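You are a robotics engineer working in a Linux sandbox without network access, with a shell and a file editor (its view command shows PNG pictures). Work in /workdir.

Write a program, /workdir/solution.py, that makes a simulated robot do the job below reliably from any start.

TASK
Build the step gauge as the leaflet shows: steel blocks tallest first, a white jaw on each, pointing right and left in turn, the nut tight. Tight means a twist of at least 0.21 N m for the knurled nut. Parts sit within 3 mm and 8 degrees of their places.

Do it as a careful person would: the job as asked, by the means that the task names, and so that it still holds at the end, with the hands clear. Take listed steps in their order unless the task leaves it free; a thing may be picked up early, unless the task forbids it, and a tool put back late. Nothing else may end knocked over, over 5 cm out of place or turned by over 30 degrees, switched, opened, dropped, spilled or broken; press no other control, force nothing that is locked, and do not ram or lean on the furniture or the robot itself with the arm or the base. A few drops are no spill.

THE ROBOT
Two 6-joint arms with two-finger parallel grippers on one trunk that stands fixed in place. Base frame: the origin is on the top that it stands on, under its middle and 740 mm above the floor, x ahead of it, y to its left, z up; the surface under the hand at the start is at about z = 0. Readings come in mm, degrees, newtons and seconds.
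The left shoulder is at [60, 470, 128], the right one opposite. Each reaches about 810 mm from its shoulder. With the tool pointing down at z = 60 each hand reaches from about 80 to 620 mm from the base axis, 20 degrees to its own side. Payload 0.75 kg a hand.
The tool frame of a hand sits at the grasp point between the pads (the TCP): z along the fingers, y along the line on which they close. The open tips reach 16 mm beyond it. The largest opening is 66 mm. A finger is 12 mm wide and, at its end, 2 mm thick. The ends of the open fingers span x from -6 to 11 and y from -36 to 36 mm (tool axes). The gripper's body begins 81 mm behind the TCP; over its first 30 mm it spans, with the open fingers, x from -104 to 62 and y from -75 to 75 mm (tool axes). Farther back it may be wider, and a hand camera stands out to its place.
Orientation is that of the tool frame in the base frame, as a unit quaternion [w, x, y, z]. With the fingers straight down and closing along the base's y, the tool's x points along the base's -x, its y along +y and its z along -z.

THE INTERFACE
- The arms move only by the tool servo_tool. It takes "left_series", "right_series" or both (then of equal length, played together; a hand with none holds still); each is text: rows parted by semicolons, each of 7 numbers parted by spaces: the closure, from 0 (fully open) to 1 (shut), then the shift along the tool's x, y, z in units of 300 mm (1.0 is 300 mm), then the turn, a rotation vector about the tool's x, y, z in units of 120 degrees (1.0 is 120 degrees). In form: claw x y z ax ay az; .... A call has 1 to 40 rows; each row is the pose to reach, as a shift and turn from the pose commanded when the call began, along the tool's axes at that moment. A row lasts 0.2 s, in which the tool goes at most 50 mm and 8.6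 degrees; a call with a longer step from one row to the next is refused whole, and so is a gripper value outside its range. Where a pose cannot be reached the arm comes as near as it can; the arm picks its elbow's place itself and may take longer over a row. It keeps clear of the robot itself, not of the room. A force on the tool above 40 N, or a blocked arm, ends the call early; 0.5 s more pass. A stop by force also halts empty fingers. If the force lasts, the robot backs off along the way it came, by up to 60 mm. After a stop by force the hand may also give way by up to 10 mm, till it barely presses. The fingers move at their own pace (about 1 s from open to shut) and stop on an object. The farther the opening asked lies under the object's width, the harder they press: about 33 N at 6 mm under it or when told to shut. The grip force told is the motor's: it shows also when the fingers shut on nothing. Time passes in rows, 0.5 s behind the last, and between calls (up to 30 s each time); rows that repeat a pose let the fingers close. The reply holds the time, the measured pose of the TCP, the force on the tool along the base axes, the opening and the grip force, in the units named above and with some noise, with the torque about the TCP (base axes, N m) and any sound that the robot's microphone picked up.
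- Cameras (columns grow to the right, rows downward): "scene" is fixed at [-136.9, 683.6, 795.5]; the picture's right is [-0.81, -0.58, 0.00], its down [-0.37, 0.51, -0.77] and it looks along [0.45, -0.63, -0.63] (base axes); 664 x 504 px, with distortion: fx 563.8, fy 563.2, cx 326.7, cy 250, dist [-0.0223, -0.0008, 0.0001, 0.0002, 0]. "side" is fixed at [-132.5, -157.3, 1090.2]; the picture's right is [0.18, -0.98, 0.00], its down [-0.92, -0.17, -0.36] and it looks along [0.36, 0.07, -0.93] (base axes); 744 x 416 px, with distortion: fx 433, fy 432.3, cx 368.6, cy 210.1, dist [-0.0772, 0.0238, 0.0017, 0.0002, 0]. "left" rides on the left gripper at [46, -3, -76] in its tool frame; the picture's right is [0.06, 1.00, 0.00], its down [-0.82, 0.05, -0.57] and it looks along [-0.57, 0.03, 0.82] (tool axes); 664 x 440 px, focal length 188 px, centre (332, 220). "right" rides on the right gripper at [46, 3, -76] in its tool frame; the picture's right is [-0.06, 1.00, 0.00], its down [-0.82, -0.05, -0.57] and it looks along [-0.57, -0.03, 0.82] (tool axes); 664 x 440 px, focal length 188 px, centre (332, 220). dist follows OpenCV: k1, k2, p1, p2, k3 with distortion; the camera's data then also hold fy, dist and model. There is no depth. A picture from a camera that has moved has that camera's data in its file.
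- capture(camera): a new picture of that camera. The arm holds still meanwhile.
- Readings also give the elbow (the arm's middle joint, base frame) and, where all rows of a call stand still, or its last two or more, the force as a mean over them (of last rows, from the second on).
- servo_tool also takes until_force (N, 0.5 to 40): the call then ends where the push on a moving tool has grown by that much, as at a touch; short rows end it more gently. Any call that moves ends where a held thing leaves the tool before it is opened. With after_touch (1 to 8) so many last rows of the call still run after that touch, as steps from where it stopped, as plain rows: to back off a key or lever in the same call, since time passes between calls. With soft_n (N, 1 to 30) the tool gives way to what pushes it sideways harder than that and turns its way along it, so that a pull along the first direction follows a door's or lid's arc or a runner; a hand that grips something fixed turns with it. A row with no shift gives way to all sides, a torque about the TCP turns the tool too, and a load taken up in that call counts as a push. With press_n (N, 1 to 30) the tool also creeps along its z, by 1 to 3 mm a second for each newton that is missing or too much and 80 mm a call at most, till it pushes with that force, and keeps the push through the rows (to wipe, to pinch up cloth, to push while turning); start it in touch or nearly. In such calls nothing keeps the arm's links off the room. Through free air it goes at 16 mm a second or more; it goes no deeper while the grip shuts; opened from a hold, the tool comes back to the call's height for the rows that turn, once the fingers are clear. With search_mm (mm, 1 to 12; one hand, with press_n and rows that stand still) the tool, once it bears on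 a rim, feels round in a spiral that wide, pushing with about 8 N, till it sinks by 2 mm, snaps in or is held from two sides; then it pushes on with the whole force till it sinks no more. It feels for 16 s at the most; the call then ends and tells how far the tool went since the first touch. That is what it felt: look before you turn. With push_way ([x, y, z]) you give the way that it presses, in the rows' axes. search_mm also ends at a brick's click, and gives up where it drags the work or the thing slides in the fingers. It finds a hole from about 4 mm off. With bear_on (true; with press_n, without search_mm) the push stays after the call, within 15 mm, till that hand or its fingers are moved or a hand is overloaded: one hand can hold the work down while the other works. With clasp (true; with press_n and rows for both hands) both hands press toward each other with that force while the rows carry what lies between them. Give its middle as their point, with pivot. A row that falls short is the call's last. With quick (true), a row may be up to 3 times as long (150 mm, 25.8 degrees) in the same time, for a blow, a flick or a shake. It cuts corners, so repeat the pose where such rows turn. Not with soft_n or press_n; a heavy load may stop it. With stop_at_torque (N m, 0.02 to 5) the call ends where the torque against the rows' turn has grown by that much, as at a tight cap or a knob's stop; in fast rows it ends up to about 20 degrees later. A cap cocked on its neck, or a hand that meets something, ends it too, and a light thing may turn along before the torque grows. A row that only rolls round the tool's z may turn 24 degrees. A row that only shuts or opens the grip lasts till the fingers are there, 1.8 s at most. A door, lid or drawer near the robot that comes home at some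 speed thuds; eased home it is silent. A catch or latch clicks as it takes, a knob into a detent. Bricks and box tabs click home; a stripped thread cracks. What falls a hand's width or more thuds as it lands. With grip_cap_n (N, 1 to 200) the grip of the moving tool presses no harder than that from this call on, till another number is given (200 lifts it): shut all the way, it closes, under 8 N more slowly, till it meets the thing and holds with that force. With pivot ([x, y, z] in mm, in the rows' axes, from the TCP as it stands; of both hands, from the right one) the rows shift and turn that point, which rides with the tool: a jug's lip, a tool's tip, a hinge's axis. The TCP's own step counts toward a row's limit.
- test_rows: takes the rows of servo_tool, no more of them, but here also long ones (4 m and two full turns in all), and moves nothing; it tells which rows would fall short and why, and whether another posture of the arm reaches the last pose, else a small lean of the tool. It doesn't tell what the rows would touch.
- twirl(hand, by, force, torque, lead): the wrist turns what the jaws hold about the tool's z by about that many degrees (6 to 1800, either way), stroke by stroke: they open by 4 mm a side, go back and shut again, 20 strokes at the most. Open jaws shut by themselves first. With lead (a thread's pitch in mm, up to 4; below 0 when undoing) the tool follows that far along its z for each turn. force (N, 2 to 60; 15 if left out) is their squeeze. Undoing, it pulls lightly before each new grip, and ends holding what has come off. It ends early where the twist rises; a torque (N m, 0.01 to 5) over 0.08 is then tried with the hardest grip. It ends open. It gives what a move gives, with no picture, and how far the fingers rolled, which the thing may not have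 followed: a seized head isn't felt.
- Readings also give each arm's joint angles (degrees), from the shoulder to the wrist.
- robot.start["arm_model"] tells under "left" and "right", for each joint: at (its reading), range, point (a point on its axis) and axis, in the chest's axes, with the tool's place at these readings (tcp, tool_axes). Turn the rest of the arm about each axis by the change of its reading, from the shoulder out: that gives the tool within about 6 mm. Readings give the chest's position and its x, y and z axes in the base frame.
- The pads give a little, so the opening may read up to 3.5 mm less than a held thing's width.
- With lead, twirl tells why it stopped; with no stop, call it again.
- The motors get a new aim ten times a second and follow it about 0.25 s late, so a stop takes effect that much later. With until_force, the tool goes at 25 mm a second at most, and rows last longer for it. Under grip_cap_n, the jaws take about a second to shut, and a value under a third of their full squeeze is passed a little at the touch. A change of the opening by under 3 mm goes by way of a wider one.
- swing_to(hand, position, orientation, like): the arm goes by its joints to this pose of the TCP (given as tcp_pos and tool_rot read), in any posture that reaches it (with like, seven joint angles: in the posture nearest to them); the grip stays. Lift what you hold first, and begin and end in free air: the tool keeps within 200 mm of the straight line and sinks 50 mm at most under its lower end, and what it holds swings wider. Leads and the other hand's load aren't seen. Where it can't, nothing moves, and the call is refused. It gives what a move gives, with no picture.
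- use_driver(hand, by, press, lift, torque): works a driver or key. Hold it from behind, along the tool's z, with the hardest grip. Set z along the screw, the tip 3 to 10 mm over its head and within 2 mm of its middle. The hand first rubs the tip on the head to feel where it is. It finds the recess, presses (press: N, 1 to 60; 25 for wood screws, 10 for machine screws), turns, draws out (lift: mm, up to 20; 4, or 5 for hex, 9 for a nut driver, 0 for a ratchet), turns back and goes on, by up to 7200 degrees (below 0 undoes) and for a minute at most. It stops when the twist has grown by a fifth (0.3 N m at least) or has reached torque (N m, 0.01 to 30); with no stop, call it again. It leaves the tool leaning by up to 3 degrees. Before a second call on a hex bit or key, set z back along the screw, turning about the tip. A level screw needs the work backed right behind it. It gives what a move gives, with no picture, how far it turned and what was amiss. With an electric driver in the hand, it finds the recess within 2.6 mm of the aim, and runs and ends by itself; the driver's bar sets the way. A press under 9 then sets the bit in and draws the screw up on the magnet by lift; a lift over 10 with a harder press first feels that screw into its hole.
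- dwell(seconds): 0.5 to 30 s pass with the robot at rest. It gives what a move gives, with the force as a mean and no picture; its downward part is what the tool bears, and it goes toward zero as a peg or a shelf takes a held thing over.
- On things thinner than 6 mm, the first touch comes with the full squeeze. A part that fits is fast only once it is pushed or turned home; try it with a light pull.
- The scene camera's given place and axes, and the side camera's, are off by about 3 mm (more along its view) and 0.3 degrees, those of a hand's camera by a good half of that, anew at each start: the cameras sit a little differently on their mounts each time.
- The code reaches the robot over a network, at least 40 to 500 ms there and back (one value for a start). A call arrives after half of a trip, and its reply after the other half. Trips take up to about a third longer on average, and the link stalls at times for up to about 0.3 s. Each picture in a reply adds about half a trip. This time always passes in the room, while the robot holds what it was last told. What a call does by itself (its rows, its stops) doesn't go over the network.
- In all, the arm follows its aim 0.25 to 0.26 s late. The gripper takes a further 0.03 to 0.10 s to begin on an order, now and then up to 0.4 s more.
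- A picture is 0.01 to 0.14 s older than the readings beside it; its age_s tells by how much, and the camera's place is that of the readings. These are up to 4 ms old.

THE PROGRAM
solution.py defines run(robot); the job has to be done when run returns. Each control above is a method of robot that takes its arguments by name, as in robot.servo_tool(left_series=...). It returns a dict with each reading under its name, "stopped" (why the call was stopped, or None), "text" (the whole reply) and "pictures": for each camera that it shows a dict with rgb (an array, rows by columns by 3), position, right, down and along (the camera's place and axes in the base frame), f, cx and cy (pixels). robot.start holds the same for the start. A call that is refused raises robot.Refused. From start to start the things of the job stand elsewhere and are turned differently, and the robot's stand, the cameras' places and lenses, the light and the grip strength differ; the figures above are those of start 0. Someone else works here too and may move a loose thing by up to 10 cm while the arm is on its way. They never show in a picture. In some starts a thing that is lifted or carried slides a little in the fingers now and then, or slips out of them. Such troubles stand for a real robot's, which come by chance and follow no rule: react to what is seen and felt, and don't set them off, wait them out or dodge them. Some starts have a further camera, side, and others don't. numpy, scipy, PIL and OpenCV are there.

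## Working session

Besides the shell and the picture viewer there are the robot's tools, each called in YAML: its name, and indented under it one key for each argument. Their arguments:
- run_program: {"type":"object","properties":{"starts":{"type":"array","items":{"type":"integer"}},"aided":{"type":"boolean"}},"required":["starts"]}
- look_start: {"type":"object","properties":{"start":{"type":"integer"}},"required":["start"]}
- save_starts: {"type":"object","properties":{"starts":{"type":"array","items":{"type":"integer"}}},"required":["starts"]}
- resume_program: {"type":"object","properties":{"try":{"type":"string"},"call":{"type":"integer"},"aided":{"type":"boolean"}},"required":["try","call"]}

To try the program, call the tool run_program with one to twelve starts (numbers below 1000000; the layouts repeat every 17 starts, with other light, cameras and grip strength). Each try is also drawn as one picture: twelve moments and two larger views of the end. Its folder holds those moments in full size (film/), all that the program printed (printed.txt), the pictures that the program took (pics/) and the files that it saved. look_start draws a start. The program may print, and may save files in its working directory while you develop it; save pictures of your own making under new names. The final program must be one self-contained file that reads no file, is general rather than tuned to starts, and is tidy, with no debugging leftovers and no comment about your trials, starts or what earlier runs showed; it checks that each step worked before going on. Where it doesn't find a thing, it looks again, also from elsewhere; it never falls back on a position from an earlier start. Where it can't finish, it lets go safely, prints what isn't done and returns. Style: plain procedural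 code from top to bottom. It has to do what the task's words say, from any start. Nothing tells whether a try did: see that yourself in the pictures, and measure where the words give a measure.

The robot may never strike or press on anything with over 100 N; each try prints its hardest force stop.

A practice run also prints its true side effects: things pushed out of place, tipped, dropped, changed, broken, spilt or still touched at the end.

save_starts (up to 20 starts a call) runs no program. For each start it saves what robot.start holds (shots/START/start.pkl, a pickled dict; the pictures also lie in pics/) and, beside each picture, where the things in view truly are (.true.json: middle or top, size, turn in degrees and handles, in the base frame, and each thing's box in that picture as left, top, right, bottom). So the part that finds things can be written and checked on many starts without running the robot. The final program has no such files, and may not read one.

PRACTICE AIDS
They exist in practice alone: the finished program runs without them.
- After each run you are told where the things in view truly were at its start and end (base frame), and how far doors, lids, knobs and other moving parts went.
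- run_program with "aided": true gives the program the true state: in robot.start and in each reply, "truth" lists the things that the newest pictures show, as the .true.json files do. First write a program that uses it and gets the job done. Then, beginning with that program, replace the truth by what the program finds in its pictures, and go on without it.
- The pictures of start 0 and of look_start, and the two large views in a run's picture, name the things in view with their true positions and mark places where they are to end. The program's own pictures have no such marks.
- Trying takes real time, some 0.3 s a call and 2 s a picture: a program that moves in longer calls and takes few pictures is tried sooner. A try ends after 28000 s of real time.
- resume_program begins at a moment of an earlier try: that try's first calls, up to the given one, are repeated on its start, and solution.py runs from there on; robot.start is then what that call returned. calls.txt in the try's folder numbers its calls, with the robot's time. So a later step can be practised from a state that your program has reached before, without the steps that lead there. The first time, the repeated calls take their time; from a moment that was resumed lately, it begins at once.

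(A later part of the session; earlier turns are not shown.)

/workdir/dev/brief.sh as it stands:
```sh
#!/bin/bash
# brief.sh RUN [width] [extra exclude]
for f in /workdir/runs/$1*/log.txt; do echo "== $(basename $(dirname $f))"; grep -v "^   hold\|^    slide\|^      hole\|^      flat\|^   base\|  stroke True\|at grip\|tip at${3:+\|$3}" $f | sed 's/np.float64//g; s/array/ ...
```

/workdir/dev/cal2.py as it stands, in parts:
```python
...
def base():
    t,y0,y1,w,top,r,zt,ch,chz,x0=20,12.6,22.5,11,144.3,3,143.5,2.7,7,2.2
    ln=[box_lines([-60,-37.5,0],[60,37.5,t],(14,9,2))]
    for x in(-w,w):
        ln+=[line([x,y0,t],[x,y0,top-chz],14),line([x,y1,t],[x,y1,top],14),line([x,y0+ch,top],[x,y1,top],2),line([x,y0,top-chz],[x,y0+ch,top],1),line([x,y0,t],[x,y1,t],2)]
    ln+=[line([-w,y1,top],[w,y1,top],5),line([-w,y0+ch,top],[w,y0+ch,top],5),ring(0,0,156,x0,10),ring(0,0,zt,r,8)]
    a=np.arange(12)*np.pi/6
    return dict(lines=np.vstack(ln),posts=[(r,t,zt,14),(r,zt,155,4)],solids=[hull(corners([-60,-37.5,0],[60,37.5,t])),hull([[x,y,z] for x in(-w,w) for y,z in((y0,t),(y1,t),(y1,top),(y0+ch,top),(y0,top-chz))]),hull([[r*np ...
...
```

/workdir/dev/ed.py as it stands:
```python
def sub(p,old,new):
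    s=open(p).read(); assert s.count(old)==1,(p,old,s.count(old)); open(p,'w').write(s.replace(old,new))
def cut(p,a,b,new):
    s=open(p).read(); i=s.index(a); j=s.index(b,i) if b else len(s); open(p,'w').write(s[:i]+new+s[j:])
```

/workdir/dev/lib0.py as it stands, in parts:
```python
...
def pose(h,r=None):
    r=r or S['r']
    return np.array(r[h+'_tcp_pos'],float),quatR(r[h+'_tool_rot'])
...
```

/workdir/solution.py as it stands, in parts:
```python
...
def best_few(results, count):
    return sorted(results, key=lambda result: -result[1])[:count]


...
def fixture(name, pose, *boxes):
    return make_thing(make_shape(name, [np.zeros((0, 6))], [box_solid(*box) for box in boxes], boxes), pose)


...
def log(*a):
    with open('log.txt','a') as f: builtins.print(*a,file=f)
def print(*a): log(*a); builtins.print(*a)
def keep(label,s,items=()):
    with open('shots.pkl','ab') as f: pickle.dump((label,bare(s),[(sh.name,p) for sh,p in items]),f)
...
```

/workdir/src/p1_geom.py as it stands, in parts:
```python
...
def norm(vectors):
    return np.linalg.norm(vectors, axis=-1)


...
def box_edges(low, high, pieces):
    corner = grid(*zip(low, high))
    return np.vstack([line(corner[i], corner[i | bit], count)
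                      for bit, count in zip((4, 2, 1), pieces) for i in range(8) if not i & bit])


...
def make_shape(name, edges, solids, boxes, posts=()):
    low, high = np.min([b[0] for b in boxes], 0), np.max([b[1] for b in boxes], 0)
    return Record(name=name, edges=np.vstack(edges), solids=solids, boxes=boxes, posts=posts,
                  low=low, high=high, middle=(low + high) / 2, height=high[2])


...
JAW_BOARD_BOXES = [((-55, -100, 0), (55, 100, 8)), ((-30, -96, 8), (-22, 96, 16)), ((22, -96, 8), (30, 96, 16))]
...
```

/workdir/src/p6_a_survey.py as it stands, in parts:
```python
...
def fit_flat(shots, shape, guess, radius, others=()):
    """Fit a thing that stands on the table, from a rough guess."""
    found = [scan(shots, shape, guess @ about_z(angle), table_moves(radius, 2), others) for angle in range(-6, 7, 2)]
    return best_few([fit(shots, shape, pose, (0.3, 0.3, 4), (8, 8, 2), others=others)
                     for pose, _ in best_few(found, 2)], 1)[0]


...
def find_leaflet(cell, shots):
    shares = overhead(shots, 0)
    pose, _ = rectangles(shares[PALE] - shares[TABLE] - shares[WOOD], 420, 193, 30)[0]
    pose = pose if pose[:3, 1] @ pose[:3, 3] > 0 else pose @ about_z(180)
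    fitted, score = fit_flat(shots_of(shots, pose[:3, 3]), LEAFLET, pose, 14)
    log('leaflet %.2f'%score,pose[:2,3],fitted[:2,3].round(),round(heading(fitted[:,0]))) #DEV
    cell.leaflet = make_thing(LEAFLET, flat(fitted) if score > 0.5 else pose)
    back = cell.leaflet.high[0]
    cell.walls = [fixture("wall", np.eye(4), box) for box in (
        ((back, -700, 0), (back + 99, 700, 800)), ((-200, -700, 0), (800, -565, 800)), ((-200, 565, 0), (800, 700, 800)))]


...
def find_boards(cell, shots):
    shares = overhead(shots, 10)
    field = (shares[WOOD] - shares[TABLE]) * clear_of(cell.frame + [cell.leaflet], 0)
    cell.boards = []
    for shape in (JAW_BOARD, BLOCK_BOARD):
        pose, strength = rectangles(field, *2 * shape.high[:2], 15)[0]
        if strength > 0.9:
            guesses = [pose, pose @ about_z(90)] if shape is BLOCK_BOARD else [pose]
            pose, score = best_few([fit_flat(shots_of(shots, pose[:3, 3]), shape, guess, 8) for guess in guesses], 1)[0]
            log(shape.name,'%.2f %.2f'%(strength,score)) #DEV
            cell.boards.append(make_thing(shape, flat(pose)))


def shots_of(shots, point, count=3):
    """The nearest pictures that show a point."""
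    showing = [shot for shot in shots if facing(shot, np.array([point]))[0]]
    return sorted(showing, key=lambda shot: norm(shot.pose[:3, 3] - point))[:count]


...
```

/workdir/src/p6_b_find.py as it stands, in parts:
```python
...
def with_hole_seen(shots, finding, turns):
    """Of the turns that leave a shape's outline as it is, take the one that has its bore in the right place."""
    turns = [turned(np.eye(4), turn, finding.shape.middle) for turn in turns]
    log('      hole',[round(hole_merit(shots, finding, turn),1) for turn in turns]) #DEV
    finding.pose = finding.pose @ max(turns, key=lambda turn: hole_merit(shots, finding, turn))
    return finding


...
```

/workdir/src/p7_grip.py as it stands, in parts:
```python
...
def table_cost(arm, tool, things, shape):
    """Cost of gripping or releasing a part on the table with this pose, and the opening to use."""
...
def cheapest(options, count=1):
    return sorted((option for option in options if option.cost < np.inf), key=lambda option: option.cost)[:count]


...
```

```bash
cd /workdir; dev/brief.sh 048_start113 200 "aim\|depth\|unjam\|J6\|nut 0\|signs\|down"; grep -h "^cal\|  miss" runs/047_start113/log.txt | head -2 | cut -c1-200; grep -h "  miss" runs/04[67]*/log.txt | sed 's/ *miss \[//; s/\].*//' | awk '{n=0;m=0; for(i=1;i<=NF;i++){if($i>=5)n++; if($i>m)m=$i}; printf "%d:%.1f ",n,m}'
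```

```text
== 048_start113
leaflet 0.84 [627. 42.] [628. 42.] -90
base 1.16 [235, 184] [0.6 0.64 0.54 0.72 0.64]
cal [0.74 0.74 0.78 0.74 0.74 0.75 0.84 0.82 0.84 0.73]
 miss [1.5 2. 2.2 3.9 1.5 6.9 0.4 0.8 1. 9.4] moved [3.59 -0.55] [-0.5 -0.2 0.5 1.4 -0.9 -2.1] [-0.5 -0.1 0.2 -0.1 0.9 -3.7]
leaflet 0.88 [630. 42.] [628. 44.] -90
jaw board 1.79 0.84
block board 1.97 0.87
 nut [(106, (0.82), 0), (52, (0.59), 180), (34, (0.47), 89), (29, (0.45), 85)]
 patch 0.92 [336. -318.] [('nut', 106, (0.82))] (([338., -322., 8.]), 0, 0)
 patch 0.89 [408. -30.] [('jaw', 118, (0.84))] (([410., -35., 12.]), -24, 90)
NUDGE right [400. -49. 34.] [410. -25. 34.] -7
Trying again: no grip is found that brings the jaw to the rod.
 patch 0.90 [414. -18.] [('jaw', 110, (0.8))] (([417., -22., 4.]), -24, 1)
PLAN t1915 jaw [417. -22. 6.] right lean 10 flip 1 cost 36 open 42 drop 0
 sight 0.90 [0.1 0.6 0.6] [0. 0.2 0. ]
PLAN t1982 nut [338. -322. 9.] right lean 0 flip 1 cost 22 open 44 drop 0
 sight 0.83 [-0. 0.2 0.6] [-0. 0.1 0. ]
TEXT 2006.1 ['stopped in row 7 (right hand): the held thing left the tool; the commanded pose is now the measured one']
STOP right 2006.1 stopped in row 7 (right hand): the held thing left the tool; the commanded pose is now the measured one [340.2, -317.3, 57.5] [28. 2. 123. 0. 55. 12.] [1.9, 1.6, 0.9]
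 width 0.1
Trying again: the fingers did not get the nut.
 nut [(105, (0.83), 0), (55, (0.62), 180), (19, (0.39), 89), (40, (0.5), 85)]
 patch 0.92 [342. -321.] [('nut', 105, (0.83))] (([342., -322., 8.]), 0, 0)
PLAN t2121 nut [342. -322. 9.] right lean 0 flip 1 cost 34 open 44 drop 0
 sight 0.81 [-0.3 -0.5 0.9] [-0. 0. 0.]
 pull 6.0 [-0.9, -5.2, -3.1]
 pull 0.2 [-3.3, -10.9, -18.5]
 hold [3.7 -0.1 20.4] 26.5
 hold [4.5 0.1 23.8] 26.4
 hold [4.8 0.1 20.9] 26.6
 hold [4.8 0.3 22.2] 26.5
 hold [3.4 0.4 21.2] 26.4
 hold [4.5 -0. 22.4] 26.6
 hold [2.7 -0.1 21.9] 26.5
TEXT 2486.0 ['stopped in row 11 (right hand): the torque grew by the amount asked; the commanded pose is now the measured one']
cal [0.76 0.77 0.81 0.63 0.76 0.8  0.82 0.87 0.8  0.78]
  miss [1.8 2.5 1.6 4.4 1.2 1.6 1.7 0.7 1.9 1.9] moved [ 1.16 -3.5 ] [-0.8 -0.2  0.5  1.3 -0.8 -1.9] [-0.2 -0.3  0.4 -0.2  0.9 -3.3]
0:3.8 0:1.9 0:3.6 0:2.4 2:5.6 0:4.0 0:2.5 0:3.0 0:2.7 0:2.6 0:4.2 0:4.4 2:6.1 3:6.6 2:8.4 0:3.3 0:2.8 0:2.7 0:2.5 0:3.1 0:2.6 0:2.6 0:4.5 0:3.1 0:2.3 1:5.4 0:4.7 
```

View /workdir/runs/048_start113/film.png

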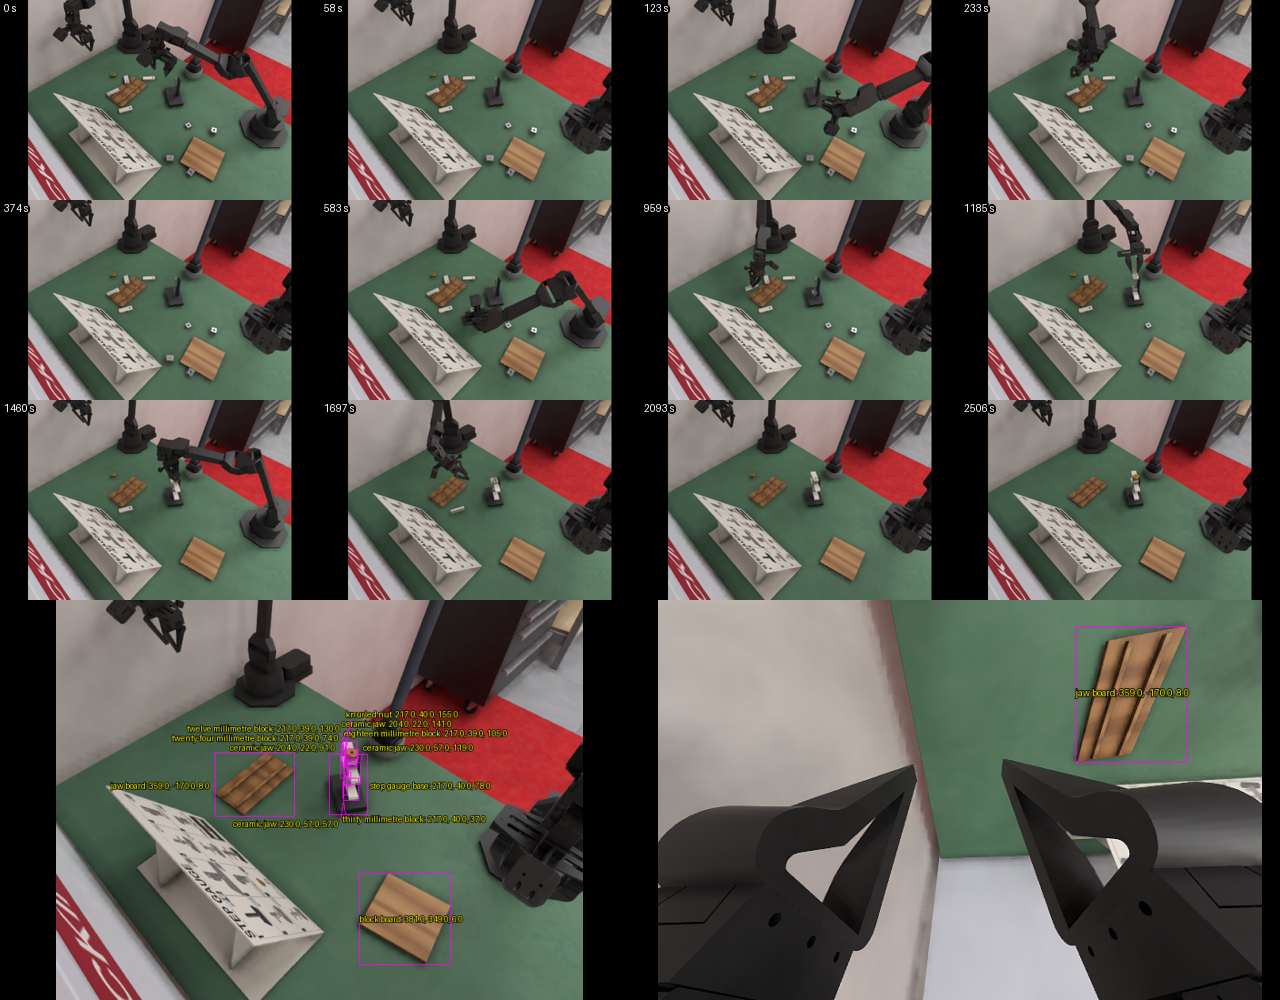

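```bash
cd /workdir && cat > dev/final.sh <<'E'
#!/bin/bash
cd /workdir; cat src/p*.py | grep -v '#DEV' > solution.py; python3 -m py_compile solution.py && echo ok
E
chmod +x dev/final.sh; dev/final.sh; wc solution.py; python3 -m pyflakes solution.py 2>&1 | head; awk 'length>120{print FNR": "length}' solution.py | tr '\n' ' '; python3 - <<'E'
import ast,re,collections
s=open('/workdir/solution.py').read(); t=ast.parse(s)
names=collections.Counter(n.id for n in ast.walk(t) if isinstance(n,ast.Name) and isinstance(n.ctx,ast.Load))
top=[]
for n in t.body:
    if isinstance(n,ast.FunctionDef): top.append(n.name)
    elif isinstance(n,ast.Assign): top+=[m.id for x in n.targets for m in ast.walk(x) if isinstance(m,ast.Name)]
print('unused top',[n for n in top if not names[n]]); print('dups',[n for n,c in collections.Counter(top).items() if c>1])
import builtins
stored={n.id for n in ast.walk(t) if isinstance(n,ast.Name) and isinstance(n.ctx,ast.Store)}|{a.arg for n in ast.walk(t) if isinstance(n,ast.arguments) for a in n.args+[x for x in (n.vararg,n.kwarg) if x]}|{n.name for n in ast.walk(t) if isinstance(n,(ast.FunctionDef,ast.ClassDef,ast.ExceptHandler))}
print('undefined',[n for n in names if n not in stored and not hasattr(builtins,n)])
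for f in t.body:
    if isinstance(f,ast.FunctionDef):
        ld={n.id for n in ast.walk(f) if isinstance(n,ast.Name) and isinstance(n.ctx,ast.Load)}
        st={n.id for n in ast.walk(f) if isinstance(n,ast.Name) and isinstance(n.ctx,ast.Store)}|{a.arg for a in f.args.args}
        u=st-ld-{'_'}
        if u: print(f.name,'unused',u)
        g=[n for n in ld-st if n not in top and not hasattr(builtins,n) and n not in('np','cv2','itertools','Record','least_squares','linear_sum_assignment','ConvexHull','Trouble') and n not in {m.name for m in ast.walk(f) if isinstance(m,(ast.FunctionDef,ast.ExceptHandler))} and n not in {a.arg for m in ast.walk(f) if isinstance(m,ast.arguments) for a in m.args+[x for x in (m.vararg,m.kwarg) if x]}]
        if g: print(f.name,'free',g)
L=s.split('\n')
for i,l in enumerate(L):
    if l.startswith('# -----') and not (L[i-1]=='' and L[i-2]=='' and L[i-3]!=''): print('blank lines before',i+1,l[-25:])
E
```

```text
ok
 1941 11641 88148 solution.py
python3.13: No module named pyflakes
165: 123 932: 122 1083: 122 1104: 121 1313: 125 1332: 123 1517: 125 1558: 122 1734: 122 unused top ['run']
dups []
undefined ['Record', 'np', 'ConvexHull', 'cv2', 'least_squares', 'itertools', 'linear_sum_assignment']
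find_boards unused {'score'}
blank lines before 724 ------------- calibration
```

```bash
cd /workdir && awk 'length>120{print FNR": "$0}' solution.py; grep -n "#" solution.py | grep -v "# ------" | cut -c1-150
```

```text
165: JAW_BOARD = make_shape("jaw board", [box_edges(*box, (pieces, 16, 1)) for box, pieces in zip(JAW_BOARD_BOXES, (12, 1, 1))],
932:         ((back, -700, 0), (back + 99, 700, 800)), ((-200, -700, 0), (800, -565, 800)), ((-200, 565, 0), (800, 700, 800)))]
1083:     return [with_hole_seen(shots, finding, [(0, 0, 0), (90, 0, 0), (0, 90, 0)]) if finding.shape.height == 24 else finding
1104:     for cramped, arm in itertools.product((False, True), sorted(cell.arms, key=lambda arm: norm(arm.shoulder - target))):
1313:     order = np.argsort(np.abs(spots[:, 1]) + 0.5 * norm(spots - (part.middle + base.middle) / 2) - 2 * np.minimum(rooms, 90))
1332:                 put = cheapest(Record(pick=pick, cost=pick.cost + table_cost(pick.arm, pose @ pick.grip, things, shape)[0])
1517:         options.append(Record(tool=tool, ray=ray, cost=150 * covered.mean() + 1000 * steep + norm((x, y, z)) + 10 * (z < 9)))
1558:     """The joint angles to aim for so that the held part, kept at this pose by what is under it, presses straight down."""
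1734:     """Turn on in small steps till the nut is tight or the pads slip round it; gives the highest twist of two in a row."""
86:# A shape has short edge pieces (middle and half span), upright cylinders whose
87:# outline depends on the view, convex solids that hide edges, and boxes to keep clear of.
182:# The six joints: turn, shoulder, elbow, forearm roll, wrist bend, wrist roll.
187:FRICTION = np.array([0.12, 0.62, 0.33, 0.08, 0.1, 0.15])  # first guess of each joint's dead band
188:STIFFNESS = np.array([70, 220, 230, 18, 60, 10])  # N m per radian
190:CRUISE = 290  # at this height the fingers clear everything on the table
841:# Red and blue against green, in logarithms and as they differ from the table's top.
1138:            if best_of(steel).merit + 15 > findings[0].merit:  # a jaw's end fits a block too, but not the other way
1182:# A grip is the tool's pose in the part's frame; the fingers close along the part's y.
1185:WELL_ON = ROD_TOP - 25  # from here down a part is led by the rod and the backrest
1186:STEEP = -0.55  # at the table, the fingers must point down by this much at least
1209:            end_on = 4 + 14 * (10 < lean < 50)  # unflipped, the camera sees one face only and hardly any tilt
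1424:    if norm((tool_now(arm) - tool)[:3, 3]) < 5:  # else a finger rests on something and must not press harder
1516:        steep = max(0, ray[2] - 0.88) * (arm.load is NUT)  # from straight above, the last jaw's edges mislead
1695:TIGHT, ENOUGH = 0.33, 0.25  # N m at the wrist, aimed for and least: the 0.21 asked for, plus the wrist's friction
```

```bash
cd /workdir && python3 - <<'E'
exec(open('dev/ed.py').read())
sub('src/p1_geom.py','''JAW_BOARD = make_shape("jaw board", [box_edges(*box, (pieces, 16, 1)) for box, pieces in zip(JAW_BOARD_BOXES, (12, 1, 1))],
''','''JAW_BOARD = make_shape("jaw board", [box_edges(*box, (n, 16, 1)) for box, n in zip(JAW_BOARD_BOXES, (12, 1, 1))],
''')
p='src/p6_a_survey.py'
sub(p,'''    cell.walls = [fixture("wall", np.eye(4), box) for box in (
        ((back, -700, 0), (back + 99, 700, 800)), ((-200, -700, 0), (800, -565, 800)), ((-200, 565, 0), (800, 700, 800)))]
''','''    cell.walls = [fixture("wall", np.eye(4), ((back, -700, 0), (back + 99, 700, 800))),
                  fixture("wall", np.eye(4), ((-200, -700, 0), (800, -565, 800))),
                  fixture("wall", np.eye(4), ((-200, 565, 0), (800, 700, 800)))]
''')
sub(p,'''            pose, score = best_few([fit_flat(shots_of(shots, pose[:3, 3]), shape, guess, 8) for guess in guesses], 1)[0]
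            log(shape.name,'%.2f %.2f'%(strength,score)) #DEV
''','''            pose, _ = best_few([fit_flat(shots_of(shots, pose[:3, 3]), shape, guess, 8) for guess in guesses], 1)[0]
            log(shape.name,'%.2f %.2f'%(strength,_)) #DEV
''')
p='src/p6_b_find.py'
sub(p,'''    return [with_hole_seen(shots, finding, [(0, 0, 0), (90, 0, 0), (0, 90, 0)]) if finding.shape.height == 24 else finding
            for finding in best]
''','''    cube_turns = [(0, 0, 0), (90, 0, 0), (0, 90, 0)]
    return [with_hole_seen(shots, finding, cube_turns) if finding.shape.height == 24 else finding for finding in best]
''')
sub(p,'''    for cramped, arm in itertools.product((False, True), sorted(cell.arms, key=lambda arm: norm(arm.shoulder - target))):
''','''    arms = sorted(cell.arms, key=lambda arm: norm(arm.shoulder - target))
    for cramped, arm in itertools.product((False, True), arms):
''')
p='src/p7_grip.py'
sub(p,'''    order = np.argsort(np.abs(spots[:, 1]) + 0.5 * norm(spots - (part.middle + base.middle) / 2) - 2 * np.minimum(rooms, 90))
''','''    detours = norm(spots - (part.middle + base.middle) / 2)
    order = np.argsort(np.abs(spots[:, 1]) + 0.5 * detours - 2 * np.minimum(rooms, 90))
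''')
sub(p,'''                put = cheapest(Record(pick=pick, cost=pick.cost + table_cost(pick.arm, pose @ pick.grip, things, shape)[0])
                               for pick in fitting)
''','''                put = cheapest(Record(cost=pick.cost + table_cost(pick.arm, pose @ pick.grip, things, shape)[0],
                                      pick=pick) for pick in fitting)
''')
p='src/p8_act.py'
sub(p,'''        options.append(Record(tool=tool, ray=ray, cost=150 * covered.mean() + 1000 * steep + norm((x, y, z)) + 10 * (z < 9)))
''','''        cost = 150 * covered.mean() + 1000 * steep + norm((x, y, z)) + 10 * (z < 9)
        options.append(Record(tool=tool, ray=ray, cost=cost))
''')
sub(p,'"""The joint angles to aim for so that the held part, kept at this pose by what is under it, presses straight down."""','"""The joint angles to aim for so that the held part, stopped at this pose, presses straight down."""')
sub('src/p9_nut.py','"""Turn on in small steps till the nut is tight or the pads slip round it; gives the highest twist of two in a row."""','"""Turn on in small steps till the nut is tight or the pads slip; gives the highest twist of two in a row."""')
s=open('src/p5_cal.py').read(); open('src/p5_cal.py','w').write('\n'+s)
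E
dev/final.sh; awk 'length>120{print FNR": "$0}' solution.py; cp solution.py dev/final_049.py; grep -n -B3 -A3 "\- calibration" solution.py; grep -c "log(\|keep(\|pickle\|open(" solution.py; grep -n "keep" solution.py | cut -c1-120
```

```text
ok
722-    return [poses[k] for k in sorted(chosen, key=lambda k: joints[k, 5])]
723-
724-
725:# ---------------------------------------------------------------- calibration
726-
727-FINGER_OUTLINE = [((9.1, 15.1), (-1.2, 15.3), 3), ((-1.2, 15.3), (-13.1, -55.3), 14),
728-                  ((4.7, -6.5), (-5.1, -57.3), 10), ((4.7, -6.5), (15.8, -47.6), 6), ((9.1, 15.1), (27.4, -42.8), 10)]
2
87:# outline depends on the view, convex solids that hide edges, and boxes to keep clear of.
538:# ---------------------------------------------------------------- keeping clear
616:    """Go to a pose by the shortest way that keeps clear of the things."""
667:    """All that is known: the robot's own frame, and a space to keep out of till the things in it are found."""
1032:def search(shots, shape, turns, place, radius, heights, others, lean_slack, keep):
1036:    found = best_few([scan(shots, shape, resting(shape, turn, place), moves, others) for turn in turns], keep)
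```

run_program:
  starts: [126,127,128,129,130,131,132,133,134,135]

```text
start 126: the program ran to its end; ended at 2064 s after 879 calls; force stops 0; side effects: none; picture: runs/049_start126/film.png
truly, at the start (base frame, mm): step gauge base middle [274.0, 139.0, 78.0], turned 77.0 degrees; thirty millimetre block middle [347.0, 286.0, 27.0], turned 127.0 degrees; ceramic jaw middle [176.0, -110.0, 14.0], turned -170.0 degrees; twenty-four millimetre block middle [183.0, 378.0, 12.0], turned 82.0 degrees; ceramic jaw middle [261.0, -36.0, 5.0], turned -122.0 degrees; eighteen millimetre block middle [304.0, 434.0, 9.0], turned 1.0 degrees; ceramic jaw middle [357.0, -34.0, 5.0], turned 21.0 degrees; twelve millimetre block middle [65.0, 240.0, 6.0], turned -65.0 degrees; ceramic jaw middle [395.0, -131.0, 13.0], turned -11.0 degrees; knurled nut middle [349.0, -232.0, 9.0], turned -145.0 degrees; jaw board middle [300.0, -130.0, 8.0], turned -90.0 degrees; step gauge leaflet middle [550.0, 153.0, 133.0], turned -85.0 degrees; block board middle [288.0, 330.0, 6.0], turned -92.0 degrees
truly, at the end (base frame, mm): step gauge base middle [275.0, 140.0, 78.0], turned 76.0 degrees; thirty millimetre block middle [275.0, 140.0, 37.0], turned -105.0 degrees; ceramic jaw middle [269.0, 119.0, 91.0], turned -105.0 degrees; twenty-four millimetre block middle [275.0, 140.0, 74.0], turned 75.0 degrees; ceramic jaw middle [280.0, 161.0, 57.0], turned 75.0 degrees; eighteen millimetre block middle [275.0, 140.0, 105.0], turned 75.0 degrees; ceramic jaw middle [281.0, 161.0, 119.0], turned 74.0 degrees; twelve millimetre block middle [275.0, 140.0, 130.0], turned 75.0 degrees; ceramic jaw middle [269.0, 119.0, 141.0], turned -106.0 degrees; knurled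 nut middle [275.0, 140.0, 155.0], turned 103.0 degrees; block board middle [288.0, 330.0, 6.0], turned -92.0 degrees; step gauge leaflet middle [550.0, 153.0, 133.0], turned -85.0 degrees; jaw board middle [300.0, -130.0, 8.0], turned -90.0 degrees
Trying again: the nut has left the fingers.
The step gauge is built; the wrist felt 0.28 N m at the nut.

start 127: the program ran to its end; ended at 1620 s after 698 calls; force stops 0; side effects: none; picture: runs/049_start127/film.png
truly, at the start (base frame, mm): step gauge base middle [149.0, 83.0, 78.0], turned -60.0 degrees; thirty millimetre block middle [333.0, 261.0, 15.0], turned -121.0 degrees; ceramic jaw middle [140.0, -237.0, 15.0], turned 58.0 degrees; twenty-four millimetre block middle [205.0, 415.0, 24.0], turned 85.0 degrees; ceramic jaw middle [263.0, -250.0, 5.0], turned 55.0 degrees; eighteen millimetre block middle [289.0, 350.0, 12.0], turned 166.0 degrees; ceramic jaw middle [294.0, -41.0, 5.0], turned 12.0 degrees; twelve millimetre block middle [280.0, 190.0, 6.0], turned 55.0 degrees; ceramic jaw middle [375.0, -51.0, 5.0], turned 87.0 degrees; knurled nut middle [223.0, -287.0, 9.0], turned -139.0 degrees; step gauge leaflet middle [543.0, 130.0, 133.0], turned -94.0 degrees; jaw board middle [229.0, -172.0, 8.0], turned -62.0 degrees; block board middle [195.0, 352.0, 6.0], turned -90.0 degrees
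truly, at the end (base frame, mm): step gauge base middle [149.0, 83.0, 78.0], turned -60.0 degrees; thirty millimetre block middle [149.0, 83.0, 37.0], turned 30.0 degrees; ceramic jaw middle [160.0, 65.0, 57.0], turned -60.0 degrees; twenty-four millimetre block middle [149.0, 84.0, 74.0], turned -60.0 degrees; ceramic jaw middle [160.0, 64.0, 119.0], turned -61.0 degrees; eighteen millimetre block middle [149.0, 84.0, 105.0], turned 29.0 degrees; ceramic jaw middle [139.0, 103.0, 141.0], turned 117.0 degrees; twelve millimetre block middle [149.0, 84.0, 130.0], turned -151.0 degrees; ceramic jaw middle [138.0, 102.0, 91.0], turned 119.0 degrees; knurled nut middle [149.0, 83.0, 155.0], turned -161.0 degrees; block board middle [195.0, 352.0, 6.0], turned -90.0 degrees; jaw board middle [229.0, -172.0, 8.0], turned -62.0 degrees; step gauge leaflet middle [543.0, 130.0, 133.0], turned -94.0 degrees
The step gauge is built; the wrist felt 0.36 N m at the nut.

start 128: the program ran to its end; ended at 1828 s after 794 calls; force stops 0; side effects: none; picture: runs/049_start128/film.png
truly, at the start (base frame, mm): step gauge base middle [314.0, 107.0, 78.0], turned -158.0 degrees; thirty millimetre block middle [327.0, 219.0, 15.0], turned -8.0 degrees; ceramic jaw middle [96.0, -70.0, 15.0], turned 1.0 degrees; twenty-four millimetre block middle [203.0, 406.0, 24.0], turned 6.0 degrees; ceramic jaw middle [268.0, -219.0, 5.0], turned 151.0 degrees; eighteen millimetre block middle [314.0, 433.0, 21.0], turned 84.0 degrees; ceramic jaw middle [241.0, -74.0, 21.0], turned 153.0 degrees; twelve millimetre block middle [243.0, 295.0, 18.0], turned -76.0 degrees; ceramic jaw middle [370.0, -46.0, 5.0], turned 175.0 degrees; knurled nut middle [188.0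, -175.0, 9.0], turned 67.0 degrees; jaw board middle [202.0, -75.0, 8.0], turned -87.0 degrees; step gauge leaflet middle [561.0, 190.0, 133.0], turned -81.0 degrees; block board middle [268.0, 365.0, 6.0], turned -77.0 degrees
truly, at the end (base frame, mm): step gauge base middle [314.0, 107.0, 78.0], turned -158.0 degrees; thirty millimetre block middle [314.0, 107.0, 37.0], turned 21.0 degrees; ceramic jaw middle [335.0, 114.0, 141.0], turned 19.0 degrees; twenty-four millimetre block middle [314.0, 106.0, 74.0], turned -159.0 degrees; ceramic jaw middle [294.0, 99.0, 119.0], turned -159.0 degrees; eighteen millimetre block middle [314.0, 106.0, 105.0], turned -159.0 degrees; ceramic jaw middle [294.0, 98.0, 57.0], turned -159.0 degrees; twelve millimetre block middle [314.0, 107.0, 130.0], turned 20.0 degrees; ceramic jaw middle [335.0, 114.0, 91.0], turned 21.0 degrees; knurled nut middle [314.0, 107.0, 155.0], turned -43.0 degrees; block board middle [269.0, 360.0, 6.0], turned -76.0 degrees; step gauge leaflet middle [561.0, 190.0, 133.0], turned -81.0 degrees
Trying again: the left arm was stopped on its way.
Trying again: the 18 mm block has left the fingers.
Trying again: the 18 mm block is not on the rod.
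The step gauge is built; the wrist felt 0.36 N m at the nut.

start 129: the program ran to its end; ended at 1843 s after 746 calls; force stops 0; side effects: none; picture: runs/049_start129/film.png
truly, at the start (base frame, mm): step gauge base middle [236.0, -27.0, 78.0], turned 71.0 degrees; thirty millimetre block middle [433.0, 166.0, 15.0], turned -156.0 degrees; ceramic jaw middle [194.0, -156.0, 17.0], turned -65.0 degrees; twenty-four millimetre block middle [250.0, 204.0, 24.0], turned -162.0 degrees; ceramic jaw middle [291.0, -315.0, 5.0], turned -22.0 degrees; eighteen millimetre block middle [437.0, 272.0, 9.0], turned -83.0 degrees; ceramic jaw middle [309.0, -204.0, 21.0], turned -93.0 degrees; twelve millimetre block middle [395.0, 76.0, 6.0], turned -126.0 degrees; ceramic jaw middle [387.0, -269.0, 13.0], turned 124.0 degrees; knurled nut middle [284.0, -402.0, 9.0], turned 166.0 degrees; jaw board middle [284.0, -203.0, 8.0], turned -93.0 degrees; block board middle [243.0, 165.0, 6.0], turned -77.0 degrees
truly, at the end (base frame, mm): step gauge base middle [236.0, -27.0, 78.0], turned 70.0 degrees; thirty millimetre block middle [236.0, -27.0, 37.0], turned 161.0 degrees; ceramic jaw middle [228.0, -48.0, 91.0], turned -110.0 degrees; twenty-four millimetre block middle [236.0, -27.0, 74.0], turned -111.0 degrees; ceramic jaw middle [228.0, -47.0, 141.0], turned -113.0 degrees; eighteen millimetre block middle [236.0, -27.0, 105.0], turned -20.0 degrees; ceramic jaw middle [244.0, -7.0, 119.0], turned 69.0 degrees; twelve millimetre block middle [236.0, -27.0, 130.0], turned -21.0 degrees; ceramic jaw middle [244.0, -7.0, 57.0], turned 69.0 degrees; knurled nut middle [236.0, -27.0, 155.0], turned -40.0 degrees; jaw board middle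 [284.0, -203.0, 8.0], turned -92.0 degrees; block board middle [243.0, 165.0, 6.0], turned -77.0 degrees
The step gauge is built; the wrist felt 0.38 N m at the nut.

start 130: the program ran to its end; ended at 1710 s after 778 calls; force stops 0; side effects: none; picture: runs/049_start130/film.png
truly, at the start (base frame, mm): step gauge base middle [217.0, 40.0, 78.0], turned 54.0 degrees; thirty millimetre block middle [485.0, 253.0, 12.0], turned -140.0 degrees; ceramic jaw middle [212.0, -155.0, 5.0], turned -42.0 degrees; twenty-four millimetre block middle [245.0, 310.0, 12.0], turned 24.0 degrees; ceramic jaw middle [313.0, -234.0, 13.0], turned -122.0 degrees; eighteen millimetre block middle [466.0, 351.0, 15.0], turned 92.0 degrees; ceramic jaw middle [424.0, -214.0, 15.0], turned 162.0 degrees; twelve millimetre block middle [301.0, 205.0, 6.0], turned 75.0 degrees; ceramic jaw middle [448.0, -82.0, 5.0], turned -27.0 degrees; knurled nut middle [341.0, -319.0, 9.0], turned 150.0 degrees; step gauge leaflet middle [627.0, 39.0, 133.0], turned -90.0 degrees; jaw board middle [359.0, -170.0, 8.0], turned -85.0 degrees; block board middle [381.0, 349.0, 6.0], turned -78.0 degrees
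truly, at the end (base frame, mm): step gauge base middle [217.0, 40.0, 78.0], turned 54.0 degrees; thirty millimetre block middle [217.0, 40.0, 37.0], turned 54.0 degrees; ceramic jaw middle [204.0, 23.0, 91.0], turned -128.0 degrees; twenty-four millimetre block middle [217.0, 40.0, 74.0], turned -36.0 degrees; ceramic jaw middle [230.0, 58.0, 119.0], turned 53.0 degrees; eighteen millimetre block middle [217.0, 40.0, 105.0], turned -126.0 degrees; ceramic jaw middle [230.0, 57.0, 57.0], turned 53.0 degrees; twelve millimetre block middle [217.0, 40.0, 130.0], turned -37.0 degrees; ceramic jaw middle [203.0, 23.0, 141.0], turned -130.0 degrees; knurled nut middle [217.0, 40.0, 155.0], turned -99.0 degrees; block board middle [381.0, 349.0, 6.0], turned -78.0 degrees; jaw board middle [359.0, -170.0, 8.0], turned -85.0 degrees
The step gauge is built; the wrist felt 0.33 N m at the nut.

start 131: the program ran to its end; ended at 2118 s after 868 calls; force stops 0; side effects: none; picture: runs/049_start131/film.png
truly, at the start (base frame, mm): step gauge base middle [186.0, -9.0, 78.0], turned 95.0 degrees; thirty millimetre block middle [263.0, 239.0, 27.0], turned -3.0 degrees; ceramic jaw middle [102.0, -146.0, 5.0], turned 130.0 degrees; twenty-four millimetre block middle [161.0, 331.0, 12.0], turned 100.0 degrees; ceramic jaw middle [195.0, -234.0, 20.0], turned 103.0 degrees; eighteen millimetre block middle [321.0, 288.0, 9.0], turned -86.0 degrees; ceramic jaw middle [298.0, -227.0, 21.0], turned -94.0 degrees; twelve millimetre block middle [249.0, 156.0, 18.0], turned 35.0 degrees; ceramic jaw middle [341.0, -109.0, 5.0], turned -129.0 degrees; knurled nut middle [112.0, -331.0, 9.0], turned 98.0 degrees; jaw board middle [273.0, -225.0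, 8.0], turned -94.0 degrees; block board middle [249.0, 193.0, 6.0], turned -83.0 degrees
truly, at the end (base frame, mm): step gauge base middle [186.0, -9.0, 78.0], turned 95.0 degrees; thirty millimetre block middle [186.0, -9.0, 37.0], turned -86.0 degrees; ceramic jaw middle [185.0, 13.0, 119.0], turned 94.0 degrees; twenty-four millimetre block middle [186.0, -9.0, 74.0], turned 94.0 degrees; ceramic jaw middle [185.0, 13.0, 57.0], turned 94.0 degrees; eighteen millimetre block middle [186.0, -8.0, 105.0], turned -177.0 degrees; ceramic jaw middle [188.0, -30.0, 91.0], turned -86.0 degrees; twelve millimetre block middle [186.0, -9.0, 130.0], turned 3.0 degrees; ceramic jaw middle [187.0, -30.0, 141.0], turned -89.0 degrees; knurled nut middle [186.0, -9.0, 155.0], turned -32.0 degrees; jaw board middle [273.0, -224.0, 8.0], turned -95.0 degrees; block board middle [249.0, 193.0, 6.0], turned -82.0 degrees
Trying again: the jaw is not where it was.
Trying again: the right arm was stopped on its way.
Trying again: the nut has left the fingers.
Trying again: the nut is not on the rod.
Trying again: the nut has left the fingers.
The step gauge is built; the wrist felt 0.33 N m at the nut.

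start 132: the program ran to its end; ended at 2003 s after 836 calls; force stops 0; side effects: none; picture: runs/049_start132/film.png
truly, at the start (base frame, mm): step gauge base middle [330.0, 92.0, 78.0], turned 11.0 degrees; thirty millimetre block middle [353.0, 221.0, 15.0], turned 37.0 degrees; ceramic jaw middle [240.0, -248.0, 5.0], turned -95.0 degrees; twenty-four millimetre block middle [292.0, 385.0, 24.0], turned 5.0 degrees; ceramic jaw middle [154.0, -37.0, 19.0], turned -12.0 degrees; eighteen millimetre block middle [326.0, 246.0, 12.0], turned -7.0 degrees; ceramic jaw middle [228.0, -30.0, 20.0], turned 93.0 degrees; twelve millimetre block middle [125.0, 98.0, 6.0], turned -152.0 degrees; ceramic jaw middle [311.0, -104.0, 9.0], turned 53.0 degrees; knurled nut middle [363.0, -225.0, 9.0], turned 114.0 degrees; jaw board middle [199.0, -48.0, 8.0], turned -86.0 degrees; step gauge leaflet middle [555.0, 49.0, 133.0], turned -93.0 degrees; block board middle [336.0, 344.0, 6.0], turned -108.0 degrees
truly, at the end (base frame, mm): step gauge base middle [330.0, 92.0, 78.0], turned 11.0 degrees; thirty millimetre block middle [330.0, 92.0, 37.0], turned 10.0 degrees; ceramic jaw middle [352.0, 95.0, 119.0], turned 9.0 degrees; twenty-four millimetre block middle [330.0, 92.0, 74.0], turned 10.0 degrees; ceramic jaw middle [309.0, 88.0, 91.0], turned -171.0 degrees; eighteen millimetre block middle [330.0, 92.0, 105.0], turned 10.0 degrees; ceramic jaw middle [352.0, 96.0, 57.0], turned 10.0 degrees; twelve millimetre block middle [330.0, 92.0, 130.0], turned 100.0 degrees; ceramic jaw middle [309.0, 88.0, 141.0], turned -171.0 degrees; knurled nut middle [330.0, 92.0, 155.0], turned 78.0 degrees; block board middle [340.0, 343.0,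 6.0], turned -108.0 degrees
Trying again: the fingers did not get the jaw.
The step gauge is built; the wrist felt 0.34 N m at the nut.

start 133: the program ran to its end; ended at 1821 s after 764 calls; force stops 0; side effects: none; picture: runs/049_start133/film.png
truly, at the start (base frame, mm): step gauge base middle [254.0, 108.0, 78.0], turned 90.0 degrees; thirty millimetre block middle [408.0, 170.0, 15.0], turned -127.0 degrees; ceramic jaw middle [224.0, -87.0, 5.0], turned -41.0 degrees; twenty-four millimetre block middle [330.0, 303.0, 24.0], turned 86.0 degrees; ceramic jaw middle [325.0, -180.0, 21.0], turned -90.0 degrees; eighteen millimetre block middle [409.0, 299.0, 21.0], turned 166.0 degrees; ceramic jaw middle [380.0, -84.0, 5.0], turned 99.0 degrees; twelve millimetre block middle [332.0, 93.0, 6.0], turned 51.0 degrees; ceramic jaw middle [444.0, -146.0, 19.0], turned 171.0 degrees; knurled nut middle [261.0, -283.0, 9.0], turned 165.0 degrees; jaw board middle [350.0, -180.0, 8.0], turned -90.0 degrees; block board middle [384.0, 296.0, 6.0], turned -79.0 degrees; step gauge leaflet middle [647.0, 45.0, 133.0], turned -79.0 degrees
truly, at the end (base frame, mm): step gauge base middle [254.0, 109.0, 78.0], turned 90.0 degrees; thirty millimetre block middle [253.0, 109.0, 37.0], turned -1.0 degrees; ceramic jaw middle [254.0, 130.0, 119.0], turned 90.0 degrees; twenty-four millimetre block middle [254.0, 108.0, 74.0], turned -1.0 degrees; ceramic jaw middle [253.0, 87.0, 91.0], turned -91.0 degrees; eighteen millimetre block middle [254.0, 109.0, 105.0], turned -90.0 degrees; ceramic jaw middle [254.0, 130.0, 57.0], turned 89.0 degrees; twelve millimetre block middle [254.0, 109.0, 130.0], turned -2.0 degrees; ceramic jaw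 middle [253.0, 87.0, 141.0], turned -93.0 degrees; knurled nut middle [254.0, 109.0, 155.0], turned -71.0 degrees; block board middle [384.0, 296.0, 6.0], turned -79.0 degrees; jaw board middle [350.0, -180.0, 8.0], turned -90.0 degrees
Trying again: the nut has left the fingers.
The step gauge is built; the wrist felt 0.27 N m at the nut.

start 134: the program ran to its end; ended at 2172 s after 953 calls; force stops 0; side effects: none; picture: runs/049_start134/film.png
truly, at the start (base frame, mm): step gauge base middle [338.0, -53.0, 78.0], turned 39.0 degrees; thirty millimetre block middle [283.0, 182.0, 27.0], turned -159.0 degrees; ceramic jaw middle [227.0, -284.0, 9.0], turned 52.0 degrees; twenty-four millimetre block middle [350.0, 320.0, 12.0], turned -148.0 degrees; ceramic jaw middle [296.0, -153.0, 5.0], turned 180.0 degrees; eighteen millimetre block middle [401.0, 350.0, 9.0], turned -44.0 degrees; ceramic jaw middle [382.0, -263.0, 21.0], turned -74.0 degrees; twelve millimetre block middle [228.0, 244.0, 18.0], turned -161.0 degrees; ceramic jaw middle [424.0, -220.0, 21.0], turned -82.0 degrees; knurled nut middle [251.0, -403.0, 9.0], turned -102.0 degrees; jaw board middle [358.0, -270.0, 8.0], turned -74.0 degrees; block board middle [255.0, 205.0, 6.0], turned -93.0 degrees
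truly, at the end (base frame, mm): step gauge base middle [339.0, -53.0, 78.0], turned 39.0 degrees; thirty millimetre block middle [338.0, -53.0, 37.0], turned -142.0 degrees; ceramic jaw middle [356.0, -40.0, 119.0], turned 37.0 degrees; twenty-four millimetre block middle [338.0, -53.0, 74.0], turned 38.0 degrees; ceramic jaw middle [321.0, -65.0, 141.0], turned -145.0 degrees; eighteen millimetre block middle [339.0, -53.0, 105.0], turned 127.0 degrees; ceramic jaw middle [355.0, -39.0, 57.0], turned 40.0 degrees; twelve millimetre block middle [339.0, -53.0, 130.0], turned 37.0 degrees; ceramic jaw middle [321.0, -66.0, 91.0], turned -143.0 degrees; knurled nut middle [339.0, -53.0, 155.0], turned -60.0 degrees; jaw board middle [358.0, -270.0, 8.0], turned -74.0 degrees; block board middle [255.0, 205.0, 6.0], turned -93.0 degrees
Trying again: the fingers did not get the jaw.
Trying again: the right arm was stopped on its way.
Trying again: the 24 mm block has left the fingers.
Trying again: the 24 mm block is not on the rod.
The step gauge is built; the wrist felt 0.32 N m at the nut.

start 135: the program ran to its end; ended at 1582 s after 682 calls; force stops 0; side effects: none; picture: runs/049_start135/film.png
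truly, at the start (base frame, mm): step gauge base middle [132.0, 44.0, 78.0], turned -101.0 degrees; thirty millimetre block middle [249.0, 210.0, 27.0], turned -76.0 degrees; ceramic jaw middle [48.0, -189.0, 5.0], turned 114.0 degrees; twenty-four millimetre block middle [74.0, 318.0, 12.0], turned -114.0 degrees; ceramic jaw middle [152.0, -260.0, 5.0], turned 177.0 degrees; eighteen millimetre block middle [213.0, 304.0, 21.0], turned 110.0 degrees; ceramic jaw middle [178.0, -99.0, 10.0], turned 75.0 degrees; twelve millimetre block middle [-30.0, 158.0, 6.0], turned -15.0 degrees; ceramic jaw middle [250.0, -74.0, 5.0], turned 162.0 degrees; knurled nut middle [197.0, -314.0, 9.0], turned -127.0 degrees; jaw board middle [201.0, -173.0, 8.0], turned -89.0 degrees; block board middle [206.0, 231.0, 6.0], turned -70.0 degrees; step gauge leaflet middle [481.0, -21.0, 133.0], turned -78.0 degrees
truly, at the end (base frame, mm): step gauge base middle [132.0, 45.0, 78.0], turned -101.0 degrees; thirty millimetre block middle [132.0, 44.0, 37.0], turned 79.0 degrees; ceramic jaw middle [136.0, 66.0, 141.0], turned 77.0 degrees; twenty-four millimetre block middle [132.0, 44.0, 74.0], turned 79.0 degrees; ceramic jaw middle [128.0, 23.0, 119.0], turned -102.0 degrees; eighteen millimetre block middle [132.0, 45.0, 105.0], turned -101.0 degrees; ceramic jaw middle [136.0, 66.0, 91.0], turned 79.0 degrees; twelve millimetre block middle [132.0, 45.0, 130.0], turned -11.0 degrees; ceramic jaw middle [128.0, 23.0, 57.0], turned -101.0 degrees; knurled nut middle [132.0, 45.0, 155.0], turned 172.0 degrees; block board middle [206.0, 231.0, 6.0], turned -70.0 degrees; jaw board middle [201.0, -173.0, 8.0], turned -89.0 degrees
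The step gauge is built; the wrist felt 0.34 N m at the nut.
```

```bash
cd /workdir; cat dev/t_85.py; tail -25 runs/049_start133/calls.txt | tr '\n' ';'; cat runs/045_start85/printed.txt | cut -c1-220 | head -30; ls runs/049_start133/film
```

```text
def run(robot):
    cell,arm=rebuilt(robot,'043_start85',94,8,load=False)
    nut=shift(*cell.base.pose[:2,3],147); arm.opening=0
    def yaw():
        T=robot.capture(camera=arm.name)['truth']+robot.capture(camera='scene')['truth']; y={t['name'][-3:]:t['yaw'] for t in T}
        return 'nut %.1f base %.1f'%(y.get('nut',np.nan),y.get('ase',np.nan))
    def regrip():
        let_go_of_nut(arm,nut); return take_hold_of_nut(arm,sight_nut(arm,nut))
    P('begin',yaw(),arm.read[5])
    for T in (.15,.19,.22,.25,.28,.31):
        n=regrip(); tool=tool_now(arm); arm.goal=arm.read; j=arm.read[5]; y0=yaw()
        path=[joints_for(arm,turned(tool,(0,0,-a),n[:3,3])) for a in range(3,100,3)]
        done=follow(arm,path,free=False,stop_at_torque=T)
        P('T',T,'stopped' if not done else 'ran on','%.0f'%(arm.read[5]-j),arm.reply[arm.name+'_moment'][2],y0,'->',yaw())
    n=regrip(); globals()['log']=P; P('steps',draw_tight(arm,n),yaw()); globals()['log']=lambda *a:None
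    n=regrip(); turn_nut(arm,n,70); P('fast',yaw())
    n=regrip(); r=robot.twirl(hand=arm.name,by=90,force=60,torque=.33); P([l for l in r['text'].split('\n') if not l.startswith(('left_','right_','chest'))],yaw())
740 1777.8 s servo_tool;741 1779.9 s servo_tool;742 1781.5 s servo_tool;743 1783.2 s servo_tool;744 1784.7 s servo_tool;745 1786.2 s servo_tool;746 1787.7 s servo_tool;747 1789.3 s servo_tool;748 1790.8 s servo_tool;749 1792.3 s servo_tool;750 1793.8 s servo_tool;751 1795.3 s servo_tool;752 1796.9 s servo_tool;753 1798.4 s servo_tool;754 1799.9 s servo_tool;755 1801.5 s servo_tool;756 1803.0 s servo_tool;757 1804.5 s servo_tool;758 1806.1 s servo_tool;759 1807.6 s servo_tool;760 1809.1 s servo_tool;761 1810.7 s servo_tool;762 1812.3 s servo_tool;763 1814.4 s servo_tool;764 1820.8 s servo_tool;begin nut 176.0 base -7.0 -2.3170242521053646
T 0.15 stopped 14 -0.18 nut 177.0 base -7.0 -> nut 163.0 base -7.0
T 0.19 stopped 29 -0.23 nut 163.0 base -7.0 -> nut 147.0 base -7.0
T 0.22 stopped 10 -0.08 nut 147.0 base -7.0 -> nut 138.0 base -7.0
T 0.25 stopped 13 -0.05 nut 138.0 base -7.0 -> nut 135.0 base -7.0
T 0.28 stopped 20 -0.11 nut 135.0 base -7.0 -> nut 129.0 base -7.0
T 0.31 ran on 98 0.1 nut 129.0 base -7.0 -> nut 126.0 base -7.0
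   twists [ 0.09  0.1  -0.02  0.27  0.23  0.19  0.23] J6 -112 [-3.6 -0.3  0.4] 26.9
steps 0.25 nut 119.0 base -7.0
fast nut 118.0 base -7.0
['t: 1787.2', 'fingers rolled: 90.0', 'strokes: 2'] nut 118.0 base -6.0
00_0s.png
01_61s.png
02_102s.png
03_174s.png
04_300s.png
05_420s.png
06_651s.png
07_853s.png
08_1064s.png
09_1310s.png
10_1534s.png
11_1821s.png
```

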